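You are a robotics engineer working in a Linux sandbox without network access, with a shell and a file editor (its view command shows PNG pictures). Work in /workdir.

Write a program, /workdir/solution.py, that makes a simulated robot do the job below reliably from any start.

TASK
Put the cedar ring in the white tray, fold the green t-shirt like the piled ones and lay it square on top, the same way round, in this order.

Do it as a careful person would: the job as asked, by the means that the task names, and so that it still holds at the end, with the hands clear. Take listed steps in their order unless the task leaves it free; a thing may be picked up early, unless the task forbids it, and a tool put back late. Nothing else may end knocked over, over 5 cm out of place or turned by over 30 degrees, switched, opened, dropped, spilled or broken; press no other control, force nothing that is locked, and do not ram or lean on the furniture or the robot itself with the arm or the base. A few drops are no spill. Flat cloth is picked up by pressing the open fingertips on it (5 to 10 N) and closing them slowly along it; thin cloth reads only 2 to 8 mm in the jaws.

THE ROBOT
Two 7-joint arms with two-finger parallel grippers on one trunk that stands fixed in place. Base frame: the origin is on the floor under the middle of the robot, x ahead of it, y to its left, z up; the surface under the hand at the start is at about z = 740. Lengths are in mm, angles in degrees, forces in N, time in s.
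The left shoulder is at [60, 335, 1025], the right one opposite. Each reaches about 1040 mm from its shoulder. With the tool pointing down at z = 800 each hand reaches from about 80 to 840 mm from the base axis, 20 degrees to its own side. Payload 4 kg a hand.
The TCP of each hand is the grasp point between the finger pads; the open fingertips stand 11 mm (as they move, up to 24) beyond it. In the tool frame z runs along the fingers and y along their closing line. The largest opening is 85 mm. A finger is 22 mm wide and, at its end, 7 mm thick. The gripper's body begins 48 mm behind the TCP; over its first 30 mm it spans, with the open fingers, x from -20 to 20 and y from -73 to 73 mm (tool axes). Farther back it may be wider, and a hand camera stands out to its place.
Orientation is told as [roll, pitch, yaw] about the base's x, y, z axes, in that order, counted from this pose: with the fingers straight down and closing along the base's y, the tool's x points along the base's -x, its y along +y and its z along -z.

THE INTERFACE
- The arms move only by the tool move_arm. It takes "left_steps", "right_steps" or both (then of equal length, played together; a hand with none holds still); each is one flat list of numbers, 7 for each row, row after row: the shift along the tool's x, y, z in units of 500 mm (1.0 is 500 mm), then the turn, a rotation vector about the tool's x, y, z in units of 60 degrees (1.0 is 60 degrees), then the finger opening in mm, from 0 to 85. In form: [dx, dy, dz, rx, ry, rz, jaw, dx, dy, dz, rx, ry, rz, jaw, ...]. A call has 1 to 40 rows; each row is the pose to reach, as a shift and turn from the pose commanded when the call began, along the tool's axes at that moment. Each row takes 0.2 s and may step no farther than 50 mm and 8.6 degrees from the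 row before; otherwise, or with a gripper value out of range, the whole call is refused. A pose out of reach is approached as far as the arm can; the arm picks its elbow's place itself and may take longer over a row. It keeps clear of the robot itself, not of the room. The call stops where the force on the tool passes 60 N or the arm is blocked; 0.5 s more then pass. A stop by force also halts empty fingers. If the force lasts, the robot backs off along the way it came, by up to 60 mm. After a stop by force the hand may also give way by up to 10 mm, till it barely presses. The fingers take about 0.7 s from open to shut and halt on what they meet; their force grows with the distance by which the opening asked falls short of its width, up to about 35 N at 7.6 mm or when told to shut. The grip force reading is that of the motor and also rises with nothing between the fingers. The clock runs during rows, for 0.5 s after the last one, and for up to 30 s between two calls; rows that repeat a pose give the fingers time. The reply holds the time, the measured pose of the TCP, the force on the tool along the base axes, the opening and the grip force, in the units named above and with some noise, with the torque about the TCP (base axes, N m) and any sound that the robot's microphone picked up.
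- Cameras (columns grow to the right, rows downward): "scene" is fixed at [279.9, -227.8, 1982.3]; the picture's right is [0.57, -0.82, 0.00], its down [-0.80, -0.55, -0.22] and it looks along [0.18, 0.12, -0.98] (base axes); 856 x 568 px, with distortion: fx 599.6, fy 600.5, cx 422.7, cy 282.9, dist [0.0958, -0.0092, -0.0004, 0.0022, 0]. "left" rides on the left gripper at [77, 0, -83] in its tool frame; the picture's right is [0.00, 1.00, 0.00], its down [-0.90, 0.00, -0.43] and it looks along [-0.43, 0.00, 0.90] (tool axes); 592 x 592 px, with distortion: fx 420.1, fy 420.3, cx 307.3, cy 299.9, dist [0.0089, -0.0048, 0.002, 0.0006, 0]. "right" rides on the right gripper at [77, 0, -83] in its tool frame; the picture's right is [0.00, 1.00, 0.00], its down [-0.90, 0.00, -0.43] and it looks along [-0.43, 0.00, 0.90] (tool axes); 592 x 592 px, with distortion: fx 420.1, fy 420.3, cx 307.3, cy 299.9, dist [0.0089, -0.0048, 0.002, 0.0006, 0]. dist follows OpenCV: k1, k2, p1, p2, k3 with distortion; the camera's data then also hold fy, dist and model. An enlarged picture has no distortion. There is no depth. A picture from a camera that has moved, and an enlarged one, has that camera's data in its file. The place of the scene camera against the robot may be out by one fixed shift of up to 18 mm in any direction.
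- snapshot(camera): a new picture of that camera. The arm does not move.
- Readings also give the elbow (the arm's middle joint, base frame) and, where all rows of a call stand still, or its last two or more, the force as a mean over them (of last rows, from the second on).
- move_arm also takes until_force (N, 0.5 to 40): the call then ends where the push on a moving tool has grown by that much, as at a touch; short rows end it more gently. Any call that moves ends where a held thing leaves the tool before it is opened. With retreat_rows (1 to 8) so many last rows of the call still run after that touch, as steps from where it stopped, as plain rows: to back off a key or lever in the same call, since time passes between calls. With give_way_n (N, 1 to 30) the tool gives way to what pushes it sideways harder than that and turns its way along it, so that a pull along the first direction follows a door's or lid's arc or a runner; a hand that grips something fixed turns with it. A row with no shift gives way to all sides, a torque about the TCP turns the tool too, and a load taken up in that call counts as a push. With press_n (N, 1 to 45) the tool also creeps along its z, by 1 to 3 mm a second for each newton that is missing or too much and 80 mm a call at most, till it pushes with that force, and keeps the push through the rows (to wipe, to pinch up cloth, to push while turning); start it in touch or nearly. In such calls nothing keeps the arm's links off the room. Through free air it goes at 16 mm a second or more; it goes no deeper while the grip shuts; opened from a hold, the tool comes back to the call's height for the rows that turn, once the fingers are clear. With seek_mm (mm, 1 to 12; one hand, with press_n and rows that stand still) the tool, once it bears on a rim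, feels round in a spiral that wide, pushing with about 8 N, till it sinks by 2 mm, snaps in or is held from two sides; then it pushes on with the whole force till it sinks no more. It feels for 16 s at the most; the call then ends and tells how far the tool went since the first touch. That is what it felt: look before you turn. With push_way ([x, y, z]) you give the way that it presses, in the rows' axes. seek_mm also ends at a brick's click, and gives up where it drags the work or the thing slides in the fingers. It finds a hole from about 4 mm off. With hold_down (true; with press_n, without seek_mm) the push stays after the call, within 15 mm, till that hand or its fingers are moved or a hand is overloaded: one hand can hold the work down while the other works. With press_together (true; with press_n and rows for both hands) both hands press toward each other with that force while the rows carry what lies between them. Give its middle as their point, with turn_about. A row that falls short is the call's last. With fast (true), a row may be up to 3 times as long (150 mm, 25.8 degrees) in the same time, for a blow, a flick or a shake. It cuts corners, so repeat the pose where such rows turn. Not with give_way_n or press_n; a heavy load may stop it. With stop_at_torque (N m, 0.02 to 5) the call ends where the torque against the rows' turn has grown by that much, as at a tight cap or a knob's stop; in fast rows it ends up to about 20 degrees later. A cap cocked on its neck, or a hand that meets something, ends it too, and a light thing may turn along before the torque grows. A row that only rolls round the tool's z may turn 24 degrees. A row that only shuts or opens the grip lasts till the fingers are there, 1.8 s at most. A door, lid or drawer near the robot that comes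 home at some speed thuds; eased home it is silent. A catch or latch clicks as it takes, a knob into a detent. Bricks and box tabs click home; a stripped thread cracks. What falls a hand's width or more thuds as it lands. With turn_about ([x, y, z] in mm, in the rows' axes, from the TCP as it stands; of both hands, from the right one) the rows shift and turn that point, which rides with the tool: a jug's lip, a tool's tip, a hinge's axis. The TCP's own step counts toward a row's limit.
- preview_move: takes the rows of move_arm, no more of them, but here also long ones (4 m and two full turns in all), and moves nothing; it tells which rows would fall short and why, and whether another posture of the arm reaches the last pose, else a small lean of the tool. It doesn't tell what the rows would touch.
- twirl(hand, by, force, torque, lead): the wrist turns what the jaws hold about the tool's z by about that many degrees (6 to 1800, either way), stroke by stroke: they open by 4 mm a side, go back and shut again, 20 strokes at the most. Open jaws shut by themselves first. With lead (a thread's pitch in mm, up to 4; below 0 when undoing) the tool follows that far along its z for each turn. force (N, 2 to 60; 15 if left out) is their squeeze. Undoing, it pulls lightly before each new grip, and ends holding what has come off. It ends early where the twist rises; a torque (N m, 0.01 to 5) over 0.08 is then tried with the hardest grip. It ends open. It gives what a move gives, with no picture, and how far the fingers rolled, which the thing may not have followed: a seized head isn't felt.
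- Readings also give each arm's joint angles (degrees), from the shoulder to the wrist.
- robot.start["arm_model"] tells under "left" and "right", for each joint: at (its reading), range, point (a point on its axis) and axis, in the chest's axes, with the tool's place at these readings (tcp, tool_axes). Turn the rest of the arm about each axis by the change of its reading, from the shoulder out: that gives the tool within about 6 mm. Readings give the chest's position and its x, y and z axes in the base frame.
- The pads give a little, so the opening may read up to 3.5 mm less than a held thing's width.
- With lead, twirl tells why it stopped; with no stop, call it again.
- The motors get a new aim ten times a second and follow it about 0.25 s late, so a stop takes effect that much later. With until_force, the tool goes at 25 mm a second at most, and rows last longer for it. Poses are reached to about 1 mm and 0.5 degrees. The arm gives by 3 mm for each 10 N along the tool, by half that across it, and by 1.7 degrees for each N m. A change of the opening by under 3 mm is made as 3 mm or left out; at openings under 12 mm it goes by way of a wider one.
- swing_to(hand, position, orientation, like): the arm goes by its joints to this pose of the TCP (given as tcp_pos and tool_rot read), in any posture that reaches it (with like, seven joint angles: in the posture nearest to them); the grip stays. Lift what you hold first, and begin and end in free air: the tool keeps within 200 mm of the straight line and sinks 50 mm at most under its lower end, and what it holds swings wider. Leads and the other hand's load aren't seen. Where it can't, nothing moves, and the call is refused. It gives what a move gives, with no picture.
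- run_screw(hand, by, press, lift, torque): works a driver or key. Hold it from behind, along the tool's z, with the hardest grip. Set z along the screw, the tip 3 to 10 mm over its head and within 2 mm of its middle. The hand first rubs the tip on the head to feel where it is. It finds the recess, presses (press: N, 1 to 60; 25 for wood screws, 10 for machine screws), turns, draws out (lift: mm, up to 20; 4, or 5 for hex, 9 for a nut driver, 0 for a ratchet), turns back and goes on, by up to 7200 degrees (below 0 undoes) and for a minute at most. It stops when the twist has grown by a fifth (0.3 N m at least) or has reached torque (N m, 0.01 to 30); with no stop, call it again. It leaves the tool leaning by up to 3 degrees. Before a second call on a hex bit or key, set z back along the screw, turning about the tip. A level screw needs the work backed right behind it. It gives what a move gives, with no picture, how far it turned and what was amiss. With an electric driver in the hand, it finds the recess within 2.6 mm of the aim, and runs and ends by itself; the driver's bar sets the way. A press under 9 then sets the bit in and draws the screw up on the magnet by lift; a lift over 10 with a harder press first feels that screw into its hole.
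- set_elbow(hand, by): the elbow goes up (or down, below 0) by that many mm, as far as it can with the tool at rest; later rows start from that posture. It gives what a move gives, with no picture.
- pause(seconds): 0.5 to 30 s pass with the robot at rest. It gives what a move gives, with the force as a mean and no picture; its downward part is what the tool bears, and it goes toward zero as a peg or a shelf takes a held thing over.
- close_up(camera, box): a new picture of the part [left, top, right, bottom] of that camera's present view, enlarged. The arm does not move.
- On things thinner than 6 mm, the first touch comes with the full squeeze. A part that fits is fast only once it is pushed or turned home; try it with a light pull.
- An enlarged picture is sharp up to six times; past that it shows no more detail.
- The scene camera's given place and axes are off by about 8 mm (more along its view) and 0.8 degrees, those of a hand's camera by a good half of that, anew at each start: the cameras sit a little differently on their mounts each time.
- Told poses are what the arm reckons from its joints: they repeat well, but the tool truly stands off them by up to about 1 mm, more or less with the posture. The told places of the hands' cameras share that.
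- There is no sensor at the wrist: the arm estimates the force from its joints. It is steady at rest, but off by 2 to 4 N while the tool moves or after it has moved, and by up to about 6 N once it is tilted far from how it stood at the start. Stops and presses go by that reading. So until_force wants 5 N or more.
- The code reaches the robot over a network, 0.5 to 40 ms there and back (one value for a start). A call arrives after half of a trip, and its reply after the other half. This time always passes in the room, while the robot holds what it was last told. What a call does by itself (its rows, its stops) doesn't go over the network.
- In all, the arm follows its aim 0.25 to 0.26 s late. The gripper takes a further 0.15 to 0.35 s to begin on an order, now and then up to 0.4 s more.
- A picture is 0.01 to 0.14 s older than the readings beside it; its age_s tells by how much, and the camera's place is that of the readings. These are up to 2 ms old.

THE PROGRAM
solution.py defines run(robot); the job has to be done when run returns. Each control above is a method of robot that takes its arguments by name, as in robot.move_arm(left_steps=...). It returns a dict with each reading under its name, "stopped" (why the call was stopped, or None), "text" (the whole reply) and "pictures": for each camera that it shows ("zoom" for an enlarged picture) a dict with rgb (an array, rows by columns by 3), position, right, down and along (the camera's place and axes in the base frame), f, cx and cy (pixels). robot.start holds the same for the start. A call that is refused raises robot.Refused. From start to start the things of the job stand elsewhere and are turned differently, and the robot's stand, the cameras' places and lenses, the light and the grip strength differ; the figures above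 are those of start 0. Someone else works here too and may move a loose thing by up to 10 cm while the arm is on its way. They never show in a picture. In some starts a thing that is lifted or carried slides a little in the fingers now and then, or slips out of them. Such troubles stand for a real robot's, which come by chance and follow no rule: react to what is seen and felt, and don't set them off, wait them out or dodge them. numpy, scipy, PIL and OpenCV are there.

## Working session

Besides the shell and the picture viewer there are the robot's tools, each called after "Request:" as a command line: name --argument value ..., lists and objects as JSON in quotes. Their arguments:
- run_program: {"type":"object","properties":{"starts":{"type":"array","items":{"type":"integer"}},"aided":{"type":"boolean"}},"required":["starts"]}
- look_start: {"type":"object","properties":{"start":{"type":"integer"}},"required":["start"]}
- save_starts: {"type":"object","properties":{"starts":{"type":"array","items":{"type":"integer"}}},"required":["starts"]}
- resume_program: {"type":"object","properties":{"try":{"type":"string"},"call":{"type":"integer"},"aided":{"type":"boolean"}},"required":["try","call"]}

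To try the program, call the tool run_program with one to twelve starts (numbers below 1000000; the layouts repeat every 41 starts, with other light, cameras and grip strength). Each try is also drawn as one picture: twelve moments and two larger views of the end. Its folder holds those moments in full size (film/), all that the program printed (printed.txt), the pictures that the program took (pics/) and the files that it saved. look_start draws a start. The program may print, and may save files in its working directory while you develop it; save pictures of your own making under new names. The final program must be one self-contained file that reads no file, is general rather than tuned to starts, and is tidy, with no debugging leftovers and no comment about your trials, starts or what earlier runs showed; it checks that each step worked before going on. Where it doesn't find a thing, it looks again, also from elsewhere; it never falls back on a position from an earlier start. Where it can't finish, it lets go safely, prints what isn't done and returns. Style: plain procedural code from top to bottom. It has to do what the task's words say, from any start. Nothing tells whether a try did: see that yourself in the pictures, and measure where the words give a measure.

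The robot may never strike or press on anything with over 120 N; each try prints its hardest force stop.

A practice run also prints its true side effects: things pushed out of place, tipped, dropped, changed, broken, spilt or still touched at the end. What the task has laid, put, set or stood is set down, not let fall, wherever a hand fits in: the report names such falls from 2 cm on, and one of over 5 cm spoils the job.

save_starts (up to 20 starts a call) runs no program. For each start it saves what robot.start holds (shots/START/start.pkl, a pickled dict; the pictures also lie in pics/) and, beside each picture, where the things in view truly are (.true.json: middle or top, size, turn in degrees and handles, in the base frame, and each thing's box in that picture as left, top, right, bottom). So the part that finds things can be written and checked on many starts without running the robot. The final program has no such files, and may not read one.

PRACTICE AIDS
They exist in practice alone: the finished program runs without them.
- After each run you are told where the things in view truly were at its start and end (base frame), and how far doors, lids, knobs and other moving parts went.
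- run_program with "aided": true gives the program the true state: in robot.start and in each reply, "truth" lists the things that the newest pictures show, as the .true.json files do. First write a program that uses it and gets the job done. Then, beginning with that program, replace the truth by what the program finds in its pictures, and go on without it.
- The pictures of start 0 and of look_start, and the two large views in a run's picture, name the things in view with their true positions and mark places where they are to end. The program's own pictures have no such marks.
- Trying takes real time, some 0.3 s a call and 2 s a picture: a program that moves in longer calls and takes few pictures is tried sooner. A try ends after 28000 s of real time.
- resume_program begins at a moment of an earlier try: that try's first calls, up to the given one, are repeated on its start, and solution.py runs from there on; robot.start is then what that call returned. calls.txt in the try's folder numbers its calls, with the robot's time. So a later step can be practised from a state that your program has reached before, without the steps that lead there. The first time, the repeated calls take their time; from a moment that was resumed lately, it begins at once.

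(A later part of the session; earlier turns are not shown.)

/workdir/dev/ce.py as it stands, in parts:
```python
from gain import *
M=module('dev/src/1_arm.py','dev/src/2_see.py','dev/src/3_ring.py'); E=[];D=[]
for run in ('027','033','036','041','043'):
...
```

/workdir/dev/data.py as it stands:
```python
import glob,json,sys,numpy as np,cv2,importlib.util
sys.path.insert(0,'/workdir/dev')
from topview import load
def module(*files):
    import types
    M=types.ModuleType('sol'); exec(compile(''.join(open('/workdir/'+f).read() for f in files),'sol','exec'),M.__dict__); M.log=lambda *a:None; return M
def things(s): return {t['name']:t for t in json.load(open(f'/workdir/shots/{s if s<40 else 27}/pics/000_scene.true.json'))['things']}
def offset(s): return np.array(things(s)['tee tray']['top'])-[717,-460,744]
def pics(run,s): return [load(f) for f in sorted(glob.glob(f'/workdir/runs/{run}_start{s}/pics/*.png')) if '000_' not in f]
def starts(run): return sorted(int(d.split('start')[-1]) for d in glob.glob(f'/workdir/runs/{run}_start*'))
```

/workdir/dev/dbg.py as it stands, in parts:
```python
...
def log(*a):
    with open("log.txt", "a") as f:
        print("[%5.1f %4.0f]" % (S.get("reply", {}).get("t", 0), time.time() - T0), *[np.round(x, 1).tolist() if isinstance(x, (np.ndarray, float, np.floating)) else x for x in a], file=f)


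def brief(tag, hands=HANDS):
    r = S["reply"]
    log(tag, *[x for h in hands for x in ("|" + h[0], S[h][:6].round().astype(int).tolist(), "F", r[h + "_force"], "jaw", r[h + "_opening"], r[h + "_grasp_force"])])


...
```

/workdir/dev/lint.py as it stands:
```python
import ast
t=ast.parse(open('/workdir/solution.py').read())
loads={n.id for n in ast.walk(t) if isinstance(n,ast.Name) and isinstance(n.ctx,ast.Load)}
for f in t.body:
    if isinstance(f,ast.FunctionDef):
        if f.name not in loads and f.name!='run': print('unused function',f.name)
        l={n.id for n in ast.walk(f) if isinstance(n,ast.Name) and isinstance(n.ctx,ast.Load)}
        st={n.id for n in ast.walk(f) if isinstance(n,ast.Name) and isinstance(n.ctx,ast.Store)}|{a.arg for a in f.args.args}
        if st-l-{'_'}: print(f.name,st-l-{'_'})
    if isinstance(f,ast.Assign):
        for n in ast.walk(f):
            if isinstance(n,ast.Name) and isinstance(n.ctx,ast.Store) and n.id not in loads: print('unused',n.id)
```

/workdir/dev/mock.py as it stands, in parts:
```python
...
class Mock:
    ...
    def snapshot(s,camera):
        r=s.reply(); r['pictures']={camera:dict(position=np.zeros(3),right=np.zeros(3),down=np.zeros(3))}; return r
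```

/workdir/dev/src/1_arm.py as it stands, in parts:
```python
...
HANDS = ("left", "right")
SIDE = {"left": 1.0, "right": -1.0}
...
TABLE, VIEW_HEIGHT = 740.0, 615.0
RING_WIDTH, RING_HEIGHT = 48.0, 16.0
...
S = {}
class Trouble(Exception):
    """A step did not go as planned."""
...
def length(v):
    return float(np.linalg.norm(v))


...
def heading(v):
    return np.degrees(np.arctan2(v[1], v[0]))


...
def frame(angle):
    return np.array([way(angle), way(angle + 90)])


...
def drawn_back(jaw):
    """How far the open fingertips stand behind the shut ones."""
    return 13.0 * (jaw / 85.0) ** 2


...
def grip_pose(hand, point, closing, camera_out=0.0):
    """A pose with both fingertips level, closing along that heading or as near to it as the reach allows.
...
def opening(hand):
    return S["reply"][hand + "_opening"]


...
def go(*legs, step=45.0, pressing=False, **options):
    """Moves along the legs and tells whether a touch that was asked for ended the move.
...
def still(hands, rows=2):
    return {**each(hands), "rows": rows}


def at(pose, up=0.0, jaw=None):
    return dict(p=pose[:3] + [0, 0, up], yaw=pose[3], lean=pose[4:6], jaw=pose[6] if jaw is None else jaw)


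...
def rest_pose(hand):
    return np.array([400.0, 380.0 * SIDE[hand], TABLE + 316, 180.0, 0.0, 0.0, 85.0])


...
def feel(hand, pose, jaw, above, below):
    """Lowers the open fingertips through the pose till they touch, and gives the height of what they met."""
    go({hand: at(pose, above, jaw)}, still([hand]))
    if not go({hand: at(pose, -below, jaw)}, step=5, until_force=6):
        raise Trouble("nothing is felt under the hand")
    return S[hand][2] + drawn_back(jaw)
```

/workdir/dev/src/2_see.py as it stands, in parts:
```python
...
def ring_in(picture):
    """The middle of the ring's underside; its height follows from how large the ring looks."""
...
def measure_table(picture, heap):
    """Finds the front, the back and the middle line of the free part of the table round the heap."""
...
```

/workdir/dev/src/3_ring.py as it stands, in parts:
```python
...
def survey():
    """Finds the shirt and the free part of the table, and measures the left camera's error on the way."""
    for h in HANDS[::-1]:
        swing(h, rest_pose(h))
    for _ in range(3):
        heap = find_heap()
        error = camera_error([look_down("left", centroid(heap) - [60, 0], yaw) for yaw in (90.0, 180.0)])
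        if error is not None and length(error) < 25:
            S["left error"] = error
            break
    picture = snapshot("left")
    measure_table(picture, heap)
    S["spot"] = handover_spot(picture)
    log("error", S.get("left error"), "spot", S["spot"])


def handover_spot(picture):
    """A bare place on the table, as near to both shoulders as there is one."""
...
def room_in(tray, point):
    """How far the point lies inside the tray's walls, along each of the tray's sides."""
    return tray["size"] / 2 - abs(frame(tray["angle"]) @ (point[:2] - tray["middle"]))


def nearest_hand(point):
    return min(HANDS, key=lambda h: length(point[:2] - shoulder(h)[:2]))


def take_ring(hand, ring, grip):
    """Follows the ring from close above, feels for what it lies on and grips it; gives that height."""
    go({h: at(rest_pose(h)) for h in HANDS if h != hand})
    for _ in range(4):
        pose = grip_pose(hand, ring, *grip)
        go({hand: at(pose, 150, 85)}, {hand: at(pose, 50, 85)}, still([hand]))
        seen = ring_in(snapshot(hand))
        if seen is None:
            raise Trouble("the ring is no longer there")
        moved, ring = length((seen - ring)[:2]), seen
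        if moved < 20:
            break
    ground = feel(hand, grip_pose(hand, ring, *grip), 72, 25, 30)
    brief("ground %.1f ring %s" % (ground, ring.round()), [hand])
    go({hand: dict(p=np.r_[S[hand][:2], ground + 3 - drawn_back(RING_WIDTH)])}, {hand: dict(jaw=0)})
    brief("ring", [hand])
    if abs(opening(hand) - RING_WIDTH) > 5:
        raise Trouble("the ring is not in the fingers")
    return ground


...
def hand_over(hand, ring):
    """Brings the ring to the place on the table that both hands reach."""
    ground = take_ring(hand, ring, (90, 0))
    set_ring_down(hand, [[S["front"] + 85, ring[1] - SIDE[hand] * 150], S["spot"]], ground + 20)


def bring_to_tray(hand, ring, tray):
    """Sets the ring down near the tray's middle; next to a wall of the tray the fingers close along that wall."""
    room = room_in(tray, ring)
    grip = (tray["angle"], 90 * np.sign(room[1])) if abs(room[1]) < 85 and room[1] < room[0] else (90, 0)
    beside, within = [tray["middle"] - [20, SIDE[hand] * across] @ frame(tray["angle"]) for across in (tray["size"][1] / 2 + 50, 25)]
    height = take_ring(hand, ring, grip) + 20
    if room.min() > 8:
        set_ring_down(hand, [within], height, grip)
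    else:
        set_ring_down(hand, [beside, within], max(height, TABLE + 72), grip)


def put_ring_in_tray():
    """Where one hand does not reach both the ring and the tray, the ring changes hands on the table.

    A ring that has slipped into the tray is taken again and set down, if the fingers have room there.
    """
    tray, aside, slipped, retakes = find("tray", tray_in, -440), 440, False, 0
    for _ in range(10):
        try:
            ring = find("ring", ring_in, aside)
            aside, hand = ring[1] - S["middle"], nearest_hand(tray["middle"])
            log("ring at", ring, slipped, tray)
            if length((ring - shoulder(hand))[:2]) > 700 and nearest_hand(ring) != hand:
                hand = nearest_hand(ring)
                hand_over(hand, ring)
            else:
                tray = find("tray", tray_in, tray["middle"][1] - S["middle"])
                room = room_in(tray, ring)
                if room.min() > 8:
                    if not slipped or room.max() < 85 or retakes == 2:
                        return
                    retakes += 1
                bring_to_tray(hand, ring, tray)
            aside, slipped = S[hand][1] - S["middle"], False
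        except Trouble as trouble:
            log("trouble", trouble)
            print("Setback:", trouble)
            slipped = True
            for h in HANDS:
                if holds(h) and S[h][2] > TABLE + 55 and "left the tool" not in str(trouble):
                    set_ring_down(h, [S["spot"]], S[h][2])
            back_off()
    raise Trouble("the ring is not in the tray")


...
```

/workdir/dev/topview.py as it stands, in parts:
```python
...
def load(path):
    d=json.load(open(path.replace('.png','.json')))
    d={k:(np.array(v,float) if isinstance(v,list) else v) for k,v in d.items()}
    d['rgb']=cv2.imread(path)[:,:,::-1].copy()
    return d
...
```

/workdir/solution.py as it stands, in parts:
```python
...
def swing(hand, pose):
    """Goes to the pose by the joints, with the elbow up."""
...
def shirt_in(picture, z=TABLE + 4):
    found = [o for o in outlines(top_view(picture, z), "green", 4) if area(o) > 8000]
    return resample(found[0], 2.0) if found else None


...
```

```bash
cd /workdir/dev; python fin.py 044 - 370 4; cat src/4_shirt.py
```

```text
044 500 277 size [227. 180.] want [225. 185.] mid [-0. -1.] ang -1 miss [ 1. -3.  2. -2.] fill 0.90 bulge [10.  2.  2.  1.] mark [-46.   6.] OK
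044 501 151 size [228. 171.] want [223. 185.] mid [-2.  5.] ang -2 miss [  2.  -3.   6. -11.] fill 0.91 bulge [9. 1. 3. 1.] mark [-45.  -2.] OK
044 502 161 size [229. 188.] want [226. 186.] mid [ 1. -4.] ang -0 miss [ 3. -2.  1.  5.] fill 0.90 bulge [12.  1.  2.  4.] mark [-46.   6.] OK
044 503 146 size [230. 181.] want [223. 184.] mid [ 2. -2.] ang -2 miss [ 5.  0.  2. -1.] fill 0.87 bulge [9. 2. 6. 3.] mark [-49.   8.] OK
044 504 153 size [229. 182.] want [223. 184.] mid [-1.  3.] ang -2 miss [ 3.  2.  5. -1.] fill 0.93 bulge [ 8.  1.  4. -0.] mark [-43.  -7.] OK
044 505 155 size [225. 176.] want [220. 182.] mid [2. 3.] ang -1 miss [ 5.  2.  0. -6.] fill 0.92 bulge [10.  2.  2.  1.] mark [-43.   2.] OK
044 506 152 size [230. 175.] want [223. 185.] mid [-4. -4.] ang -0 miss [-1. -9.  7. -1.] fill 0.90 bulge [10.  1.  2.  2.] mark [-40.   6.] OK
044 507 165 size [237. 183.] want [226. 186.] mid [-2.  2.] ang -2 miss [ 2.  3.  8. -2.] fill 0.91 bulge [10.  1.  3.  0.] mark [-43.   6.] OK
044 508 167 size [226. 180.] want [225. 185.] mid [-5.  7.] ang -0 miss [-4.  4.  5. -9.] fill 0.92 bulge [4. 2. 1. 5.] mark [-47.  16.] OK
044 509 158 size [232. 177.] want [222. 184.] mid [ 5. -3.] ang -1 miss [ 9. -5.  0. -1.] fill 0.90 bulge [11.  2.  2.  2.] mark [-47.  11.] OK
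044 510 153 size [228. 182.] want [222. 184.] mid [-8.  5.] ang -2 miss [-3.  5. 11. -4.] fill 0.91 bulge [7. 3. 3. 1.] mark [-46.   7.] OK
# ---------------------------------------------------------------- spreading the shirt

def centre_line():
    """Where the shirt is laid: on the table's middle, or as near to it as suits both arms."""
    return float(np.clip(0, S["middle"] - 50, S["middle"] + 45))


def tip_grip(hand, outline, tip):
    """A pinch just inside a tip of the outline, closing along the tip."""
    inward = unit(outline[np.linalg.norm(outline - tip, axis=1) < 70].mean(0) - tip)
    return grip_pose(hand, np.r_[tip + 12 * inward, TABLE], heading(inward))


def lay_out(hand, yaw):
    """Lifts what one hand holds till it hangs free and lays it out across the table, over itself."""
    x, y = S["front"] + 210, S["middle"] + 15
    height = max(S[hand][2], TABLE + (440 if abs(S[hand][1] - y) > 280 else 200))
    go({hand: dict(p=np.r_[S[hand][:2], height])}, {hand: dict(p=[x, y + SIDE[hand] * 110, TABLE + 490])}, {hand: dict(yaw=yaw)},
       still([hand], 3), {hand: dict(p=[x, y + SIDE[hand] * 60, TABLE + 286])}, {hand: dict(p=[x, y - SIDE[hand] * 220, TABLE + 16], lean=[0, 0])})
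    brief("drawn", [hand])
    let_go([hand], 40)


def draw_out(outline, tip):
    """Lays the shirt out by one of its tips."""
    pose = tip_grip("left", outline, tip)
    natural = bearing("left", tip) + 180
    turn = wrap(90 - heading(tip - centroid(outline)))
    if not pose[4:6].any():
        pose[3] = natural + wrap(pose[3] + turn / 2 - natural, 180) - turn / 2
    pose[3] = np.clip(pose[3], natural - 150, natural + 150)
    pinch({"left": pose}, 40)
    lay_out("left", np.clip(pose[3] + turn, natural - 140, natural + 140))


def start_afresh(outline, mark):
    """Takes the shirt by its top layer, wherever it lies, so that its folds fall out."""
    point = bulk(outline).mean(0) if mark is None else mark
    hand = nearest_hand(point)
    pose = grip_pose(hand, np.r_[point, TABLE], 90)
    go({h: at(pose, 250, 40) if h == hand else at(rest_pose(h)) for h in HANDS})
    pose[2] = feel(hand, pose, 40, 140, 10)
    pinch({hand: pose}, 40, press=5)
    lay_out(hand, 180.0)


def put_down():
    """After a mishap: what a hand still carries is laid out on the table, and the hands let go."""
    carrying = [h for h in HANDS if holds(h) and length((S[h] - S["pinched"][h])[:3]) > 50]
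    if carrying:
        other = [h for h in HANDS if h != carrying[0]]
        back_off(other)
        try:
            go({h: at(rest_pose(h)) for h in other})
            lay_out(carrying[0], S[carrying[0]][3])
        except Trouble as trouble:
            print("Setback:", trouble)
    back_off()


def pair(middle, gap, angle, yaws, **change):
    """A leg for both hands, gap apart round the middle, on a line turned by the angle from the y axis."""
    return {h: dict(p=middle + np.r_[SIDE[h] * gap / 2 * way(90 + angle), 0], yaw=yaws[h] + angle, **change) for h in HANDS}


def hang_up(place, yaws, widest):
    """Lifts what both hands hold to that place, draws it taut between them and gives their distance."""
    across = (S["left"] - S["right"])[:2]
    start, gap, angle = (S["left"] + S["right"])[:3] / 2 + [0, 0, 100], length(across), wrap(heading(across) - 90)
    gap = min(gap, widest - 20)
    go(each(HANDS, by=[0, 0, 100]), *[pair(start + (place - start) * f, gap, angle * (1 - f), yaws) for f in (0.25, 0.5, 0.75)],
       pair(place, gap, 0, yaws, lean=[10, 0]), still(HANDS))
    go(pair(place, widest, 0, yaws), step=10, until_force=5)
    brief("taut")
    check_hold(HANDS)
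    return length((S["left"] - S["right"])[:2])


def tips_of(outline, last):
    """The two tips that lie farthest apart; or, if the shirt was last laid by two tips, one of those and a new one."""
    points = outline[(abs(outline[:, 1] - S["middle"]) < 245) | (outline[:, 0] < S["front"] + 220)]
    if last is None:
        spans = cdist(points, points)
        return points[list(np.unravel_index(spans.argmax(), spans.shape))] if spans.max() > 320 else None
    own = (points - last[0]) @ frame(heading(last[1] - last[0])).T
    apex = points[abs(own[:, 1]).argmax()]
    ends = [points[np.argmax(side * own[:, 0] - 0.5 * abs(own[:, 1]))] for side in (1, -1)]
    return np.array([apex, max(ends, key=lambda end: length(end - apex))]) if abs(own[:, 1]).max() > 100 else None


def lay_by_tips(outline, tips):
    """Hangs the shirt between two tips and lays it away from the robot; gives the places where they were let go."""
    pinch({h: tip_grip(h, outline, tip) for h, tip in zip(HANDS, sorted(tips, key=lambda p: -p[1]))}, 40)
    x, y, yaws = S["front"], S["middle"], dict.fromkeys(HANDS, 180.0)
    gap = hang_up(np.array([x + 130, y, TABLE + 410]), yaws, 470) - 12
    go(pair([x + 65, y, TABLE + 346], gap, 0, yaws, lean=[0, 0]), pair([x + 345, y, TABLE + 46], gap, 0, yaws), pair([x + 405, y, TABLE + 11], gap, 0, yaws), step=40)
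    places = [S[h][:2].copy() for h in HANDS]
    let_go(HANDS, 40)
    return places


def lay_by_cuffs(outline, origin, angle):
    """Hangs the flat shirt between its cuffs, which frees the sleeves and lines its front up with its back."""
    own = (outline - origin) @ frame(angle).T
    lay_by_tips(outline, [cuff_of(own, side) @ frame(angle) + origin for side in (1, -1)])


def lay_by_hem(outline, left, right, turned):
    """Lays the shirt by its hem corners, away from the robot or, if turned, across the table."""
    across = unit(left - right)
    inward = way(heading(across) + 90) * np.sign(way(heading(across) + 90) @ (centroid(outline) - left))
    angle, poses, yaws = wrap(heading(across) - 90), {}, {}
    end = -90.0 if turned else 0.0
    for h, corner in zip(HANDS, (left, right)):
        pose = grip_pose(h, np.r_[corner, TABLE], heading(inward))
        sideways = (way(pose[3]) @ inward) ** 2
        pose[:2] += (5 + 10 * sideways) * inward - (15 - 10 * sideways) * SIDE[h] * across
        yaws[h] = min(pose[3] - angle + np.array([-180, 0, 180]), key=lambda yaw: max(abs(yaw + a - bearing(h, corner) - 180) for a in (angle, end)))
        poses[h] = np.r_[pose[:3], yaws[h] + angle, pose[4:]]
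    pinch(poses, 30)
    x, y = S["front"], centre_line()
    above = np.array([x + (240 if turned else 100), y, TABLE + 470])
    gap = min(hang_up(above, yaws, HEM_WIDTH - 6) - 10, HEM_WIDTH - 24)
    if turned:
        side = 1 if S["middle"] >= -15 else -1
        aside = np.array([x + 235, S["middle"] + side * 220, TABLE + 466])
        go(*[pair(above + (aside - above) * f, gap, end * f, yaws) for f in (0.25, 0.5, 0.75, 1)], pair(aside - [0, 0, 100], gap, end, yaws),
           pair([x + 235, -side * 30, TABLE + 11], gap, end, yaws, lean=[0, 0]), step=35)
    else:
        go(pair([x + 5, y, TABLE + 461], gap, 0, yaws, lean=[0, 0]), still(HANDS, 4), pair([x + 25, y, TABLE + 416], gap, 0, yaws),
           pair([x + 380, y, TABLE + 56], gap, 0, yaws, lean=[10, 0]), {**pair([x + 427, y, TABLE + 9], gap, 0, yaws, lean=[15, 0]), "step": 25}, step=35)
    brief("laid")
    right_corner = S["right"][:2].copy()
    let_go(HANDS)
    return right_corner if turned else None


def spread(outline, mark, before):
    """One step toward a shirt that lies flat, face down, with its hem away from the robot; gives what the next step should know."""
    hem, tips = hem_of(outline), tips_of(outline, before.get("tips"))
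    misfit, _, angle = fit(SHIRT, outline, range(0, 360, 30))
    log("shirt: misfit", misfit, angle, "mark", mark, "hem", hem, "tips", tips)
    by_hem, by_tips = before.get("by_hem", 0) * (misfit >= 11), before.get("by_tips", 0)
    if hem and by_hem < 2:
        left, right = sorted(hem, key=lambda p: -p[1])
        turned = False
        if before.get("corner") is not None:
            left, right = sorted(hem, key=lambda p: length(p - before["corner"]))
        elif misfit < 11 and (mark is not None or np.ptp(outline @ way(angle)) > 370):
            left, right = sorted(hem, key=lambda p: p @ way(angle + (90 if mark is None else -90)))
            turned = abs(wrap(heading(left - right) - 90)) > 100
            if turned:
                left, right = right, left
        return dict(corner=lay_by_hem(outline, left, right, turned), by_hem=by_hem + (not turned))
    if hem:
        draw_out(outline, outline[cdist(outline, hem).min(1).argmax()])
    elif tips is not None and by_tips < 3:
        return dict(tips=lay_by_tips(outline, tips), by_tips=by_tips + 1)
    else:
        draw_out(outline, loose_end(outline))
    return {}


# ---------------------------------------------------------------- folding

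def turn_over(targets, rest, arch):
    """Carries the pinched cloth over an arch to the targets."""
    legs = [{} for _ in range(10)]
    for h, target in targets.items():
        start, travel = S[h], target - S[h][:2]
        for leg, f in zip(legs, np.linspace(0.1, 1, 10)):
            done, height = (1 - np.cos(np.pi * f)) / 2, arch * length(travel) * np.sin(np.pi * f) + rest * f
            leg[h] = dict(p=np.r_[start[:2] + done * travel, TABLE + height], lean=start[4:6] * (1 - f))
    go(*legs, step=28)
    brief("over", targets)
    check_hold(HANDS)


def fold_side(outline, origin, angle, side):
    """Folds the side to the left (1) or right (-1) of the line from hem to collar, by its hem corner and its cuff."""
    R = frame(angle)
    own = (outline - origin) @ R.T
    cuff = cuff_of(own, side) - [2, side * 12]
    along = edge_at(own, 0, side * 120, -1) + 20
    corner = np.array([along, edge_at(own, 1, along, side) - side * 8])
    points = dict(zip(HANDS[::-side], (corner, cuff)))
    log("side", side, corner, cuff)
    pinch(level_pair({h: p @ R + origin for h, p in points.items()}, angle), 30, press=9)
    crease = half_width() + 3 + side * NECK_ASIDE
    turn_over({h: [u, side * min(2 * crease - side * v, side * v)] @ R + origin for h, (u, v) in points.items()}, 14, 0.375)
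    let_go(HANDS, 26, [0, 0, 5], np.r_[-22 * side * R[1], 4])


def fold_collar(outline):
    """Folds the near end of the strip over by its shoulders, so that the pile's length remains, and strokes the shoulders flat."""
    middle, size, angle = rectangle(outline)
    R = frame(angle)
    own = (outline - middle) @ R.T
    short_of_hem = np.clip(size[0] + 44 - 2 * S["packet"][0], 15, 44)
    poses, targets = {}, {}
    for h in HANDS:
        across = sum(edge_at(own, 1, 60 - size[0] / 2, side) for side in (1, -1)) / 2 + SIDE[h] * (half_width() - 22)
        point = [edge_at(own, 0, across, -1, 3) + 15, across] @ R + middle
        poses[h] = grip_pose(h, np.r_[point, TABLE], angle, 70)
        targets[h] = [edge_at(own, 0, 0, 1, 60) - short_of_hem, across] @ R + middle
    log("strip", middle, size, angle)
    pinch(poses, 44, press=12)
    turn_over(targets, 18, 0.27)

    def stroke(share, up):
        return {h: dict(p=np.r_[targets[h] + [share * STROKE[h] - 45, (share - 1) * SIDE[h] * 4] @ R, TABLE + up], jaw=0) for h in HANDS}

    go({**each(HANDS, jaw=26), "rows": 2}, {**each(HANDS, by=[0, 0, 45]), "step": 15})
    peek()
    go({**stroke(0, 60), "rows": 4}, stroke(0, 33), stroke(1, 27), stroke(1, 60), {**stroke(0.6, 160), "step": 45}, step=12)


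# ---------------------------------------------------------------- stacking

def stack(outline):
    """Takes the packet by its sides near the collar, lets it hang and lays it out on the pile."""
    S["pile"] = find("pile", pile_in, S["pile"]["middle"][1] - S["middle"])
    pile, top = S["pile"], S["pile top"]
    middle, size, angle = rectangle(outline)
    R = frame(angle)
    own = (outline - middle) @ R.T
    along = min(edge_at(own, 0, side * (size[1] / 2 - 22), 1, 4) for side in (1, -1)) - 58
    hang, poses = size[0] / 2 + along, {}
    for h in HANDS:
        point = [along, edge_at(own, 1, along, SIDE[h]) * 0.97 - SIDE[h] * 25] @ R + middle
        poses[h] = grip_pose(h, np.r_[point, TABLE], angle + 90)
        poses[h][4:6] -= SIDE[h] * 10 * R[1]
    log("packet", middle, size, angle, "along", along)
    pinch(poses, 62, press=12, least=4.0)
    start, gap = (S["left"] + S["right"])[:2] / 2, length((S["left"] - S["right"])[:2])

    def leg(xy, z, turn, leans, slack):
        both = pair(np.r_[xy, z], gap - slack, turn, dict.fromkeys(HANDS, 180.0))
        return {h: dict(both[h], lean=lean * way(turn + 90) + 20 * way(turn)) for h, lean in zip(HANDS, leans)}

    def over_pile(forward, up):
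        return leg(pile["middle"] + [forward + 2, -3] @ frame(pile["angle"]), top + up, pile["angle"], (0, 40), 12)

    go(leg(start - 20 * R[0], TABLE + 70, angle, (-10, 10), 8), leg(start - 120 * R[0], TABLE + hang + 20, angle, (-10, 15), 8),
       leg(start - 140 * R[0], TABLE + hang + 90, angle, (-10, 20), 8), over_pile(-99, hang + 45), still(HANDS, 3), step=30)
    brief("hung")
    check_hold(HANDS, 3.0)
    go(over_pile(-105, hang - 10), over_pile(along - 45, 60), over_pile(along, 18), step=20)
    brief("placed")
    go({**each(HANDS, jaw=34), "rows": 2}, {**{h: dict(by=-35 * axes(S[h])[:, 2] + [0, 0, 10]) for h in HANDS}, "step": 15}, each(HANDS, by=[0, 0, 100]))


def pat_down():
    """Presses the shirt on the pile flat with the fingertips, first along its middle, then round its sides."""
    pile, alongs = S["pile"], (-0.35, -0.125, 0.1, 0.31)
    hand = nearest_hand(pile["middle"])
    for share in [(u, 0) for u in alongs[2::-1]] + [(u, side * 0.325) for side in (1, -1) for u in alongs[::side]]:
        pose = grip_pose(hand, np.r_[pile["middle"] + share * S["packet"] @ frame(pile["angle"]), S["pile top"] + 3], 90)
        go({hand: dict(p=np.r_[S[hand][:2], max(S[hand][2], pose[2] + 52)])}, {hand: at(pose, 52, 40)},
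           {hand: at(pose, 16, 40), "step": 18}, {hand: at(pose, 0, 40), "step": 6}, still([hand]), step=28, pressing=True)
    go({hand: dict(by=[0, 0, 150])}, step=28)


def lies_on_pile(slack=0.0):
    """Whether the shirt lies smooth and square on the pile, with each of its edges near the pile's."""
    pile, z = S["pile"], S["pile top"] + 15
    picture = look_down("left", pile["middle"])
    outline = shirt_in(picture, z)
    if outline is None:
        return False
    own = (outline - pile["middle"]) @ frame(pile["angle"]).T
    misses = np.r_[own.max(0), -own.min(0)] - np.tile(S["packet"] / 2, 2)
    mark, roundness = print_in(picture, outline, z + 15)
    log("result", *rectangle(own), "round", 100 * roundness)
    return is_packet(outline, mark, slack) and roundness > 0.82 - slack / 50 and max(abs(misses)) < 20 + slack and abs(rectangle(own)[2]) < 8


def fold_and_stack():
    """Looks at the shirt and does what it needs next, till it lies on the pile.

    A shirt that has been laid out many times may be twisted, and is hung by its cuffs before it is folded.
    """
    before, folded, lays, by_cuffs, stackings = {}, False, 0, 0, 0
    for _ in range(MOST_STEPS):
        outline, mark = see_shirt()
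        misfit, origin, angle = fit_folded(outline)
        wide = [side for side in (1, -1) if max(side * (outline - origin) @ way(angle + 90)) > half_width() + 14]
        astray = abs(centroid(outline)[1] - S["middle"]) > 230
        packed = S["setbacks"] < 4 and not astray and is_packet(outline, mark, 12)
        face_down = S["setbacks"] < 4 and misfit < 14.5 and mark is None and abs(angle - 180) < 15
        log("seen: misfit", misfit, origin, angle, "mark", mark, "wide", wide, "size", rectangle(outline)[1], "setbacks", S["setbacks"], "lays", lays, by_cuffs)
        try:
            if packed:
                stack(outline)
                stackings += 1
                if lies_on_pile(8) and accept():
                    pat_down()
            elif face_down and not folded and by_cuffs < 2 and (lays > 3 or misfit >= 11):
                lay_by_cuffs(outline, origin, angle)
                before, lays, by_cuffs = {}, 1, by_cuffs + 1
            elif face_down and misfit < (13 if folded else 11):
                if wide:
                    fold_side(outline, origin, angle, wide[0])
                else:
                    fold_collar(outline)
                before, folded = {}, True
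            elif astray or folded or S["setbacks"] > 4:
                start_afresh(outline, mark)
                before, folded, lays, by_cuffs = {}, False, 3, 0
            else:
                before, lays = spread(outline, mark, before), lays + 1
            S["setbacks"] = 0
        except Trouble as trouble:
            log("trouble", trouble)
            print("Setback:", trouble)
            S["setbacks"] += 1
            put_down()
        if packed and lies_on_pile() and accept():
            return
        if stackings == 3:
            break
    raise Trouble("the shirt does not come out neat")


def run(robot):
    S.clear()
    S.update({h: np.array([0, 0, 0, 180.0, 0, 0, 85.0]) for h in HANDS}, robot=robot, setbacks=0)
    note(robot.start, HANDS)
    variant(robot)
    to_do = ["putting the ring in the tray", "folding the shirt and laying it on the pile"]
    try:
        survey()
        put_ring_in_tray()
        to_do.pop(0)
        measure_pile()
        fold_and_stack()
        log("done")
    except (Trouble, robot.Refused) as trouble:
        log("trouble", trouble)
        print(f"Not done: {', '.join(to_do)} ({trouble})")
        back_off()
```

View /workdir/dev/t.png

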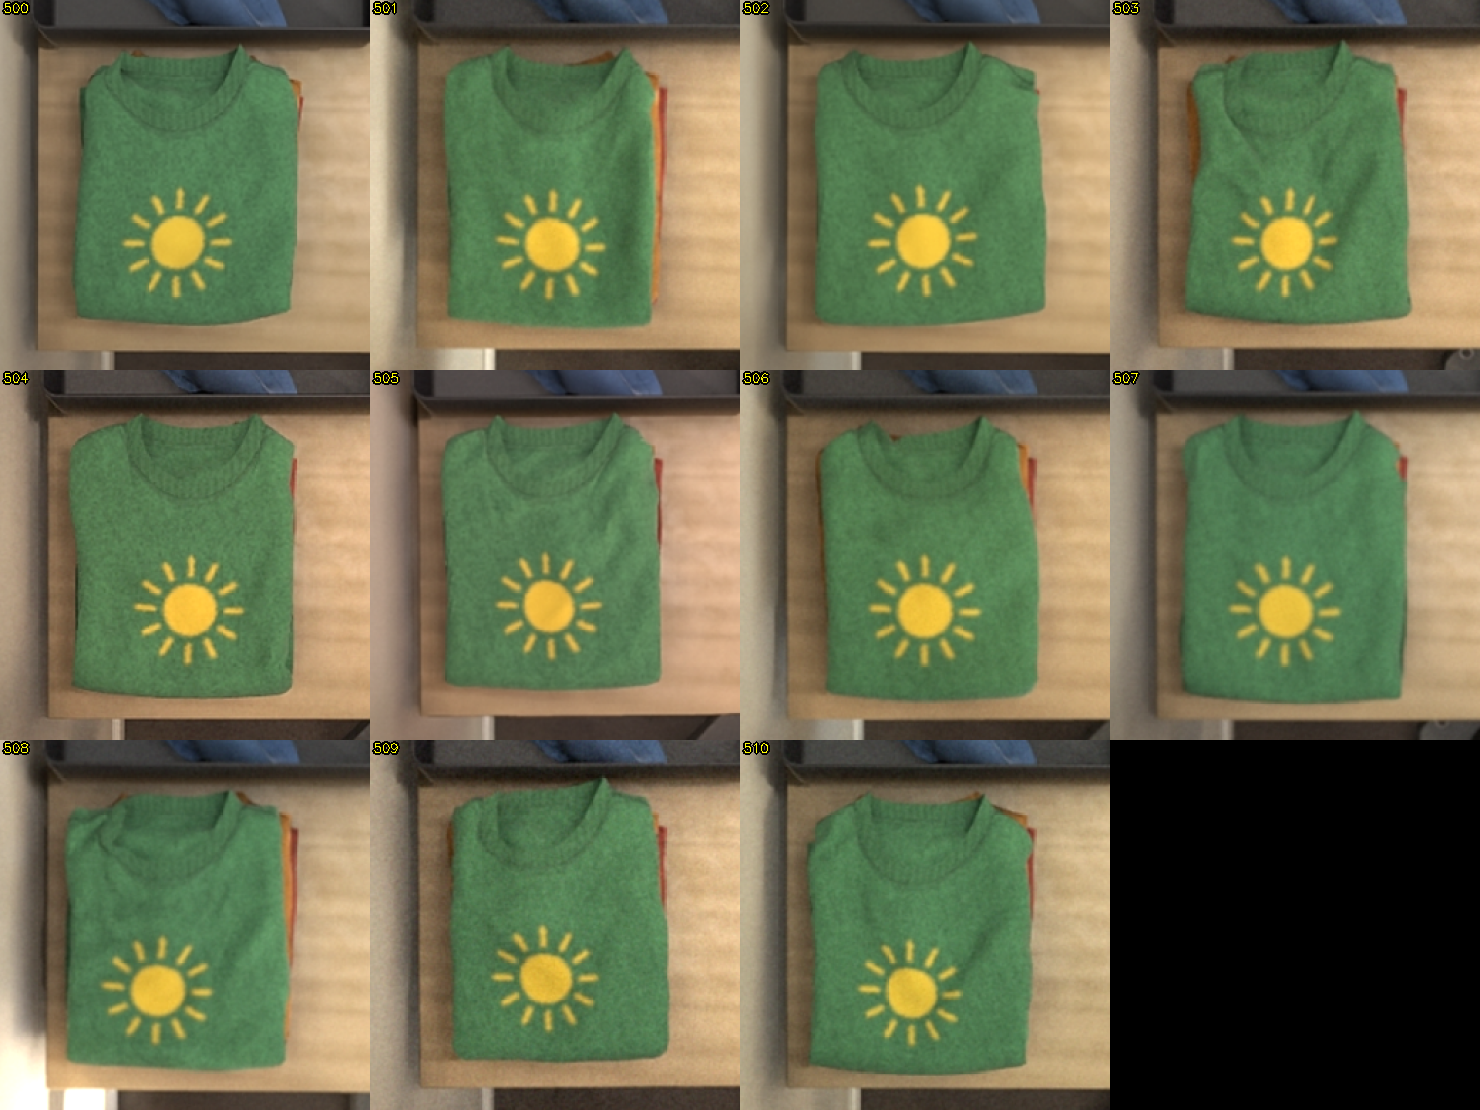

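```bash
cd /workdir/dev; cp -r src src_044; python - <<'E'
p='src/3_ring.py'; s=open(p).read()
s=s.replace('''    measure_table(picture, heap)
    S["spot"] = handover_spot(picture)
''','''    measure_table(picture, heap)
    S["heap"], S["spot"] = heap, handover_spot(picture)
''')
a=s.index('def take_ring('); b=s.index('def put_ring_in_tray(')
s=s[:a]+'''def ring_grip(ring, tray):
    """The fingers' closing heading and the camera's side; next to the heap or a wall of the tray they close along it."""
    room, gap = room_in(tray, ring), min(S["heap"] - ring[:2], key=length)
    if length(gap) < 70:
        return heading(gap) + 90, 0
    return (tray["angle"], 90 * np.sign(room[1])) if abs(room[1]) < 85 and room[1] < room[0] else (90, 0)


def take_ring(hand, ring, tray):
    """Follows the ring from close above, feels for what it lies on, grips it and lifts it a little."""
    go({h: at(rest_pose(h)) for h in HANDS if h != hand})
    for _ in range(4):
        grip = ring_grip(ring, tray)
        pose = grip_pose(hand, ring, *grip)
        go({hand: at(pose, 150, 85)}, {hand: at(pose, 50, 85)}, still([hand]))
        seen = ring_in(snapshot(hand))
        if seen is None:
            raise Trouble("the ring is no longer there")
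        moved, ring = length((seen - ring)[:2]), seen
        if moved < 20:
            break
    ground = feel(hand, grip_pose(hand, ring, *grip), 72, 25, 30)
    brief("ground %.1f ring %s" % (ground, ring.round()), [hand])
    go({hand: dict(p=np.r_[S[hand][:2], ground + 3 - drawn_back(RING_WIDTH)])}, {hand: dict(jaw=0)})
    brief("ring", [hand])
    if abs(opening(hand) - RING_WIDTH) > 5:
        raise Trouble("the ring is not in the fingers")
    go({hand: dict(by=[0, 0, 21])})
    return grip


def past_heap(start, end):
    """Points along the table's front, at the start's height, if the straight way to the end comes near the heap."""
    heap = S["heap"]
    if cdist(np.linspace(start[:2], end[:2], 40), heap).min() > 70:
        return []
    lane = max(S["front"] + 50, (S["front"] + heap[:, 0].min()) / 2)
    return [[lane, np.clip(y, heap[:, 1].min() - 70, heap[:, 1].max() + 70), start[2]] for y in (start[1], end[1])]


def set_ring_down(hand, way_points, grip=(90, 0)):
    """Carries the ring through the points and lowers it at the last one till it touches."""
    poses = [grip_pose(hand, point, *grip) for point in np.array(way_points)]
    last = np.r_[poses[-1][:2], TABLE, poses[-1][3:]]
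    log("carry", np.round(way_points).tolist())
    go(*[{hand: at(q)} for q in poses], {hand: at(last, 22)}, still([hand]), step=35)
    touched = go({hand: at(last, -12)}, step=5, until_force=6)
    brief("set %s" % touched, [hand])
    go({hand: dict(jaw=70), "rows": 2}, {hand: dict(by=[0, 0, 150])})


def bring_to_spot(hand):
    """Sets the ring down on the place of the table that both hands reach."""
    start, spot = S[hand][:3], S["spot"]
    set_ring_down(hand, (past_heap(start, spot) or [[*(start[:2] + spot) / 2, start[2]]]) + [[*spot, TABLE + 25]])


def bring_to_tray(hand, tray, grip):
    """Sets the ring down near the tray's middle; it is carried low and rises only to pass the tray's wall."""
    start = S[hand][:3]
    beside, within = [tray["middle"] - [20, SIDE[hand] * across] @ frame(tray["angle"]) for across in (tray["size"][1] / 2 + 50, 25)]
    if room_in(tray, start).min() > 0:
        set_ring_down(hand, [[*within, start[2]]], grip)
    else:
        height = max(start[2], TABLE + 72)
        if room_in(tray, start).min() > -90:
            go({hand: dict(p=np.r_[start[:2], height])})
        set_ring_down(hand, past_heap(S[hand][:3], beside) + [[*beside, height], [*within, height]])


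'''+s[b:]
s=s.replace('''                hand = nearest_hand(ring)
                hand_over(hand, ring)
''','''                hand = nearest_hand(ring)
                take_ring(hand, ring, tray)
                bring_to_spot(hand)
''')
s=s.replace('''                bring_to_tray(hand, ring, tray)
''','''                bring_to_tray(hand, tray, take_ring(hand, ring, tray))
''')
s=s.replace('''                    set_ring_down(h, [S["spot"]], S[h][2])
''','''                    bring_to_spot(h)
''')
open(p,'w').write(s)
E
cat m7.py; wc -l mock.py; cat var.py dbg.py; cat final.py; grep -n "Setback" ../runs/044_start50[378]/printed.txt
```

```text
import pickle,os
from data import *
from mock import Mock
REF=module('solution.py')
def real(run,s,k):
    REF.S.clear(); p=[p for p in pics(run,s) if p['position'][2]>1250][k]; p['camera']='left'
    return REF.shirt_in(p)-offset(s)[:2]
heapA,heapB,cone,tee=real('011',1,1),real('011',7,1),real('009',13,0),real('009',13,1)
for s in map(int,sys.argv[1:]):
    M=module('solution.py'); st=pickle.load(open(f'/workdir/shots/{s}/start.pkl','rb')); o=offset(s); print(s,o)
    M.log=lambda *a: print('    LOG',*a) if a[0] in('trouble',) else None
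    r=Mock(M,st); o2=o[:2]
    def survey():
        for h in M.HANDS[::-1]: M.swing(h,M.rest_pose(h))
        M.look_down('left',(420,50)); [M.look_down('left',o2+[508,4],y) for y in (90.,180.)]
        M.S.update(front=335+o[0],back=833+o[0],middle=o[1]-17,spot=np.array([o[0]+420,-150+o[1]/2])); r.grip=48
    M.survey=survey
    rings=iter([o+[485,455,782]]*2+[np.array([o[0]+420,-150+o[1]/2,740])]*2+[o+[690,-460,744]])
    M.ring_in=lambda p:next(rings)
    M.tray_in=lambda p:dict(middle=o2+[717,-460],size=np.array([220,290]),angle=0)
    def pile_in(p): r.grip=8; M.S['pile top']=782; return dict(middle=o2+[482,460],size=np.array([211,175]),angle=1)
    M.pile_in=pile_in
    def shape(clip=(-300,300),u0=0,origin=None,a=180):
        p=M.resample(M.SHIRT,2.); p[:,1]=np.clip(p[:,1],*clip); p[:,0]=np.maximum(p[:,0],u0); return M.resample(p@M.frame(a)+(origin if origin is not None else [o[0]+795,M.centre_line()]),2.)
    def seq():
        yield (heapB if s in (0,7,8,9,14) else heapA)+o2,None
        yield cone+o2,None
        yield tee+o2,None
        yield shape(),np.zeros(2)
        side=1 if o[1]>=0 else -1
        yield shape(origin=[o[0]+570,-side*35],a=90*side),None
        yield shape(),None
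        yield shape((-300,95)),None
        yield shape((-95,95)),None
        yield M.resample(np.array([[-112,-93],[112,-93],[112,93],[-112,93.]])+[o[0]+700,M.centre_line()],2.),np.array([o[0]+650,M.centre_line()])
    it=seq()
    def see(): M.look_down('left',[M.S['front']+150,M.S['middle']]); return next(it)
    M.see_shirt=see; M.lies_on_pile=lambda *a:M.look_down('left',M.S['pile']['middle']) is not None; M.accept=lambda:True; M.peek=lambda:None
    v=getattr(M,'variant',None)
    if v: M.variant=lambda r:(v(r),setattr(M,'MOST_STEPS',40))
    M.run(r); print('  time',round(r.t),r.n)
53 mock.py


def accept():
    return True


def variant(robot):
    global MOST_STEPS
    MOST_STEPS = 24
# ---------------------------------------------------------------- debugging (not in the final program)
import time
T0 = time.time()
V = {}


def log(*a):
    with open("log.txt", "a") as f:
        print("[%5.1f %4.0f]" % (S.get("reply", {}).get("t", 0), time.time() - T0), *[np.round(x, 1).tolist() if isinstance(x, (np.ndarray, float, np.floating)) else x for x in a], file=f)


def brief(tag, hands=HANDS):
    r = S["reply"]
    log(tag, *[x for h in hands for x in ("|" + h[0], S[h][:6].round().astype(int).tolist(), "F", r[h + "_force"], "jaw", r[h + "_opening"], r[h + "_grasp_force"])])


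def log_truth(r):
    S["pictures"] = S.get("pictures", 0) + 1
    for g in r.get("truth", []):
        if g["name"] == "green t-shirt":
            log("  pic", S["pictures"], "tee", np.array(g["own_corners"]).astype(int), "neck", g["neck"], "open", g["lies_open"], "top", g["top_z"], "corners", np.array(g["corners"]).astype(int)[:, :2])
        if g["name"] == "cedar ring" and "pile top" not in S:
            log("  pic", S["pictures"], "ring", g["centre"])


def stereo(xy):
    for dy in (-60, 60):
        lean = -CAMERA_TILT * way(180)
        place = np.r_[xy[0] - 25, xy[1] + dy - 20 * (xy[1] - S["middle"] > 300), TABLE + 420] - tool_axes(180, lean) @ CAMERA_PLACE
        go({"left": dict(p=place, yaw=180, lean=lean, jaw=85)})
        S["robot"].snapshot(camera="left")


def peek():
    log_truth(S["robot"].snapshot(camera="scene"))
    S["pictures"] -= 1


"""final.py: src without the debugging lines -> ../solution.py"""
import re,ast
s=''.join(open(f'/workdir/dev/src/{n}.py').read() for n in ('1_arm','2_see','3_ring','4_shirt'))
s=s.replace('\n# ------','\n\n# ------').replace(' and accept()','').replace('touched = go(','go(')
s=''.join(l for l in s.splitlines(True) if not re.match(r'\s*(log|brief|log_truth|variant|peek)\(',l))
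s=re.sub(r'\n+(# -{20,} [^\n]*)\n+',r'\n\n\n\1\n\n',s).rstrip()+'\n'
ast.parse(s); open('/workdir/solution.py','w').write(s); print(len(s.splitlines()),'lines')
../runs/044_start503/printed.txt:1:Setback: stopped in row 3 (left hand): the held thing left the tool; the commanded pose is now the measured one
../runs/044_start507/printed.txt:1:Setback: the ring is no longer there
../runs/044_start508/printed.txt:1:Setback: stopped in row 19 (left hand): the held thing left the tool; the commanded pose is now the measured one
../runs/044_start508/printed.txt:2:Setback: the cloth is not in the fingers
```

```bash
cd /workdir/dev; sed -i "s/M.S.update(front=335+o\[0\],/M.S.update(heap=(heapB if s in (0,7,8,9,14) else heapA)+o2,front=335+o[0],/" m7.py; python final.py; python lint.py; cat mock.py; cat > m8.py <<'E'
"""ring route on the real survey pictures of earlier runs, in the kinematic mock"""
import pickle,os
from data import *
from mock import Mock
from scipy.spatial.distance import cdist
seen=set()
for run in sys.argv[1:]:
  for s in starts(run):
    M=module('solution.py'); o=offset(s%41); o2=o[:2]
    P=[dict(p,camera='left') for p in [load(f) for f in sorted(glob.glob(f'/workdir/runs/{run}_start{s}/pics/*_left.png'))[1:5]]]
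    st=pickle.load(open(f'/workdir/shots/{s%41 if s%41<40 else 27}/start.pkl','rb'))
    r=Mock(M,st); path=[]
    def survey():
        for h in M.HANDS[::-1]: M.swing(h,M.rest_pose(h))
        heap=M.shirt_in(P[0]); M.measure_table(P[3],heap); M.S['heap'],M.S['spot']=heap,M.handover_spot(P[3]); r.grip=48
    M.survey=survey
    def rings():
        yield from [o+[485,455,782]]*2
        yield from [np.r_[M.S['spot'],740]]*2
        yield o+[690,-460,744]
    it=rings(); M.ring_in=lambda p:next(it)
    M.tray_in=lambda p:dict(middle=o2+[717,-460],size=np.array([220,290]),angle=0)
    def stop(): raise M.Trouble('end')
    M.measure_pile=stop
    row=M.row
    def rec(h,q):
        if q[6]==0: path.append(q.copy())
        return row(h,q)
    M.row=rec; M.print=lambda *a: print('   ',*a) if 'end' not in a[0] else None
    M.run(r); path=np.array(path)
    print(run,s,o2,'spot',(M.S['spot']-o2).round(),'heap gap %.0f'%cdist(path[:,:2],M.S['heap']).min(),'front gap %.0f'%(path[:,0].min()-330-o[0]),'lean %.0f'%np.linalg.norm(path[:,4:6],axis=1).max(),'t',round(r.t))
E
python m8.py 044 041 036 033 2>&1 | sort -k3,4 | cut -c1-150
```

```text
1085 lines
"""Kinematic stand-in: checks limits and arm clearance along all rows."""
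import sys, numpy as np
from scipy.spatial.transform import Rotation as Rot
class Mock:
    class Refused(Exception): pass
    def __init__(s,M,start):
        s.M=M; s.start=start; s.t=0; s.n=0; s.grip=3
        s.P={h:np.array(start[h+'_tcp_pos'],float) for h in M.HANDS}
        s.R={h:Rot.from_euler('xyz',start[h+'_tool_rot'],degrees=True).as_matrix()@M.DOWN for h in M.HANDS}
        s.J={h:85. for h in M.HANDS}
    def pose(s,h):
        M=s.M; R=s.R[h]; lean=M.unit(R[:2,2])*M.arccos(-R[2,2]); yaw=-M.heading((M.tool_axes(0.,lean).T@R)[:2,0])
        return np.r_[s.P[h]+24*R[:,2],yaw,lean,0]
    def reply(s):
        r={'stopped':None,'t':s.t,'text':''}
        for h in s.M.HANDS:
            r[h+'_tcp_pos']=s.P[h].tolist(); r[h+'_tool_rot']=Rot.from_matrix(s.R[h]@s.M.DOWN.T).as_euler('xyz',degrees=True).tolist()
            r[h+'_force']=[0,0,0]; r[h+'_opening']=max(s.J[h],s.grip); r[h+'_grasp_force']=0; r[h+'_joint angles']=[0]*7; r[h+'_elbow']=s.M.elbow_place(h,s.pose(h)).tolist()
        return r
    def check(s):
        M=s.M; Q={h:s.pose(h) for h in M.HANDS}; w=[]
        L={h:np.vstack([M.arm_line(h,Q[h]),np.linspace(s.P[h]-100*s.R[h][:,2],s.P[h]-100*s.R[h][:,2]+55*s.R[h][:,0],4)]) for h in Q}
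        c=M.cdist(*L.values()).min()
        if c<112: w.append(('clear',round(c)))
        for h in Q:
            out,up,el,wr,far=M.posture(h,Q[h])
            if far>722 or far<255: w.append((h+' far',round(far)))
            if wr>113: w.append((h+' q6',round(wr)))
            x=s.R[h][:,0]; z=s.R[h][:,2]; n=np.r_[M.way(out+90),0]; ax=np.cross(z,n)
            q7=np.degrees(np.arctan2(x@n,x@ax/np.linalg.norm(ax)))
            if abs(q7)>160: w.append((h+' q7',round(q7)))
        return w
    def move_arm(s,left_steps=None,right_steps=None,**k):
        rows={h:np.reshape(v,(-1,7)) for h,v in (('left',left_steps),('right',right_steps)) if v}
        P0=dict(s.P); R0=dict(s.R); worst={}; stop=None
        for i in range(len(next(iter(rows.values())))):
            for h,r in rows.items():
                p=P0[h]+R0[h]@r[i,:3]*500; R=R0[h]@Rot.from_rotvec(r[i,3:6]*60,degrees=True).as_matrix()
                assert np.linalg.norm(p-s.P[h])<=50.0 and np.degrees(Rot.from_matrix(s.R[h].T@R).magnitude())<=8.6 and 0<=r[i,6]<=85,(h,i)
                s.P[h],s.R[h],s.J[h]=p,R,r[i,6]
            s.t+=0.2
            for key,v in s.check():
                if key not in worst or (v<worst[key][0] if key=='clear' or v<300 and 'far' in key else abs(v)>abs(worst[key][0])): worst[key]=(v,i,s.pose('left').round().astype(int).tolist()[:6],s.pose('right').round().astype(int).tolist()[:6])
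            if 'until_force' in k and i>=(5 if len(rows)==1 else 1): stop='as much as was asked'; break
        s.t+=0.5; s.n+=1
        f=sys._getframe(2); where=f.f_code.co_name+'<'+f.f_back.f_code.co_name
        for key,v in worst.items(): print('  ',where,key,v)
        return dict(s.reply(),stopped=stop)
    def swing_to(s,hand,position,orientation,like):
        s.P[hand]=np.array(position); s.R[hand]=Rot.from_euler('xyz',orientation,degrees=True).as_matrix()@s.M.DOWN; s.t+=6
        return s.reply()
    def snapshot(s,camera):
        r=s.reply(); r['pictures']={camera:dict(position=np.zeros(3),right=np.zeros(3),down=np.zeros(3))}; return r
033 205 [  0. -50.] spot [408. 125.] heap gap 65 front gap 63 lean 0 t 58
033 210 [  0. 100.] spot [417. -99.] heap gap 69 front gap 75 lean 0 t 56
036 305 [  0. 100.] spot [ 410. -100.] heap gap 67 front gap 65 lean 0 t 57
044 510 [  0. 100.] spot [418. -99.] heap gap 65 front gap 74 lean 0 t 57
033 200 [ 0. 50.] spot [413. -64.] heap gap 67 front gap 69 lean 0 t 57
044 504 [ 0. 50.] spot [413. -67.] heap gap 69 front gap 70 lean 0 t 57
036 308 [ 50. 150.] spot [ 409. -150.] heap gap 67 front gap 66 lean 4 t 57
036 310 [ 50. 100.] spot [ 415. -100.] heap gap 71 front gap 73 lean 2 t 57
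041 431 [ 50. 150.] spot [ 419. -134.] heap gap 66 front gap 73 lean 4 t 57
044 500 [ 50. 150.] spot [ 410. -150.] heap gap 66 front gap 67 lean 4 t 57
044 502 [ 50. 100.] spot [ 418. -100.] heap gap 67 front gap 76 lean 2 t 57
033 208 [-100.  100.] spot [ 420. -101.] heap gap 68 front gap 75 lean 0 t 56
036 303 [-100.  100.] spot [ 424. -101.] heap gap 65 front gap 78 lean 0 t 57
041 413 [-100.  100.] spot [410. -99.] heap gap 69 front gap 68 lean 0 t 57
044 508 [-100.  100.] spot [ 418. -100.] heap gap 66 front gap 76 lean 0 t 57
033 209 [-100.  150.] spot [ 414. -113.] heap gap 67 front gap 72 lean 0 t 57
036 304 [-100.  150.] spot [ 424. -132.] heap gap 65 front gap 79 lean 0 t 57
041 427 [-100.  150.] spot [ 422. -150.] heap gap 64 front gap 75 lean 0 t 57
044 509 [-100.  150.] spot [ 417. -150.] heap gap 65 front gap 71 lean 0 t 57
033 207 [-50.   0.] spot [414. -69.] heap gap 70 front gap 72 lean 0 t 58
036 302 [-50.   0.] spot [414. -64.] heap gap 67 front gap 71 lean 0 t 58
041 425 [-50.   0.] spot [417. -68.] heap gap 68 front gap 75 lean 0 t 58
044 507 [-50.   0.] spot [410. -67.] heap gap 69 front gap 70 lean 0 t 58
036 311 [-50.  50.] spot [416. -73.] heap gap 67 front gap 72 lean 0 t 57
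041 434 [-50.  50.] spot [411. -69.] heap gap 67 front gap 67 lean 0 t 57
044 503 [-50.  50.] spot [418. -68.] heap gap 68 front gap 74 lean 0 t 57
033 211 [-50. -50.] spot [408. 120.] heap gap 68 front gap 65 lean 0 t 58
036 306 [-50. -50.] spot [414. 118.] heap gap 67 front gap 71 lean 0 t 58
041 306 [-50. -50.] spot [415. 120.] heap gap 67 front gap 71 lean 0 t 58
041 416 [-50. -50.] spot [418. 129.] heap gap 66 front gap 73 lean 0 t 58
044 511 [-50. -50.] spot [412. 122.] heap gap 66 front gap 69 lean 0 t 58
036 307 [-50. 150.] spot [ 419. -150.] heap gap 63 front gap 70 lean 0 t 57
033 201 [0. 0.] spot [414. -74.] heap gap 68 front gap 72 lean 0 t 58
033 203 [0. 0.] spot [421. -73.] heap gap 65 front gap 75 lean 0 t 58
033 206 [0. 0.] spot [407. -67.] heap gap 67 front gap 63 lean 0 t 58
036 300 [0. 0.] spot [419. -70.] heap gap 69 front gap 77 lean 0 t 58
041 401 [0. 0.] spot [413. -63.] heap gap 70 front gap 73 lean 0 t 58
041 406 [0. 0.] spot [408. -69.] heap gap 69 front gap 66 lean 0 t 58
041 411 [0. 0.] spot [419. -62.] heap gap 71 front gap 79 lean 0 t 58
044 505 [0. 0.] spot [427. -68.] heap gap 66 front gap 81 lean 0 t 58
033 202 [50.  0.] spot [418. -65.] heap gap 70 front gap 76 lean 0 t 58
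033 204 [50.  0.] spot [421. -80.] heap gap 63 front gap 72 lean 0 t 58
036 301 [50.  0.] spot [405. -73.] heap gap 64 front gap 59 lean 0 t 58
041 409 [50.  0.] spot [404. -70.] heap gap 67 front gap 62 lean 0 t 58
041 437 [50.  0.] spot [423. -79.] heap gap 63 front gap 75 lean 0 t 58
044 506 [50.  0.] spot [416. -75.] heap gap 66 front gap 70 lean 0 t 58
036 309 [50. 50.] spot [415. -75.] heap gap 66 front gap 72 lean 0 t 57
044 501 [50. 50.] spot [409. -63.] heap gap 66 front gap 65 lean 0 t 58
```

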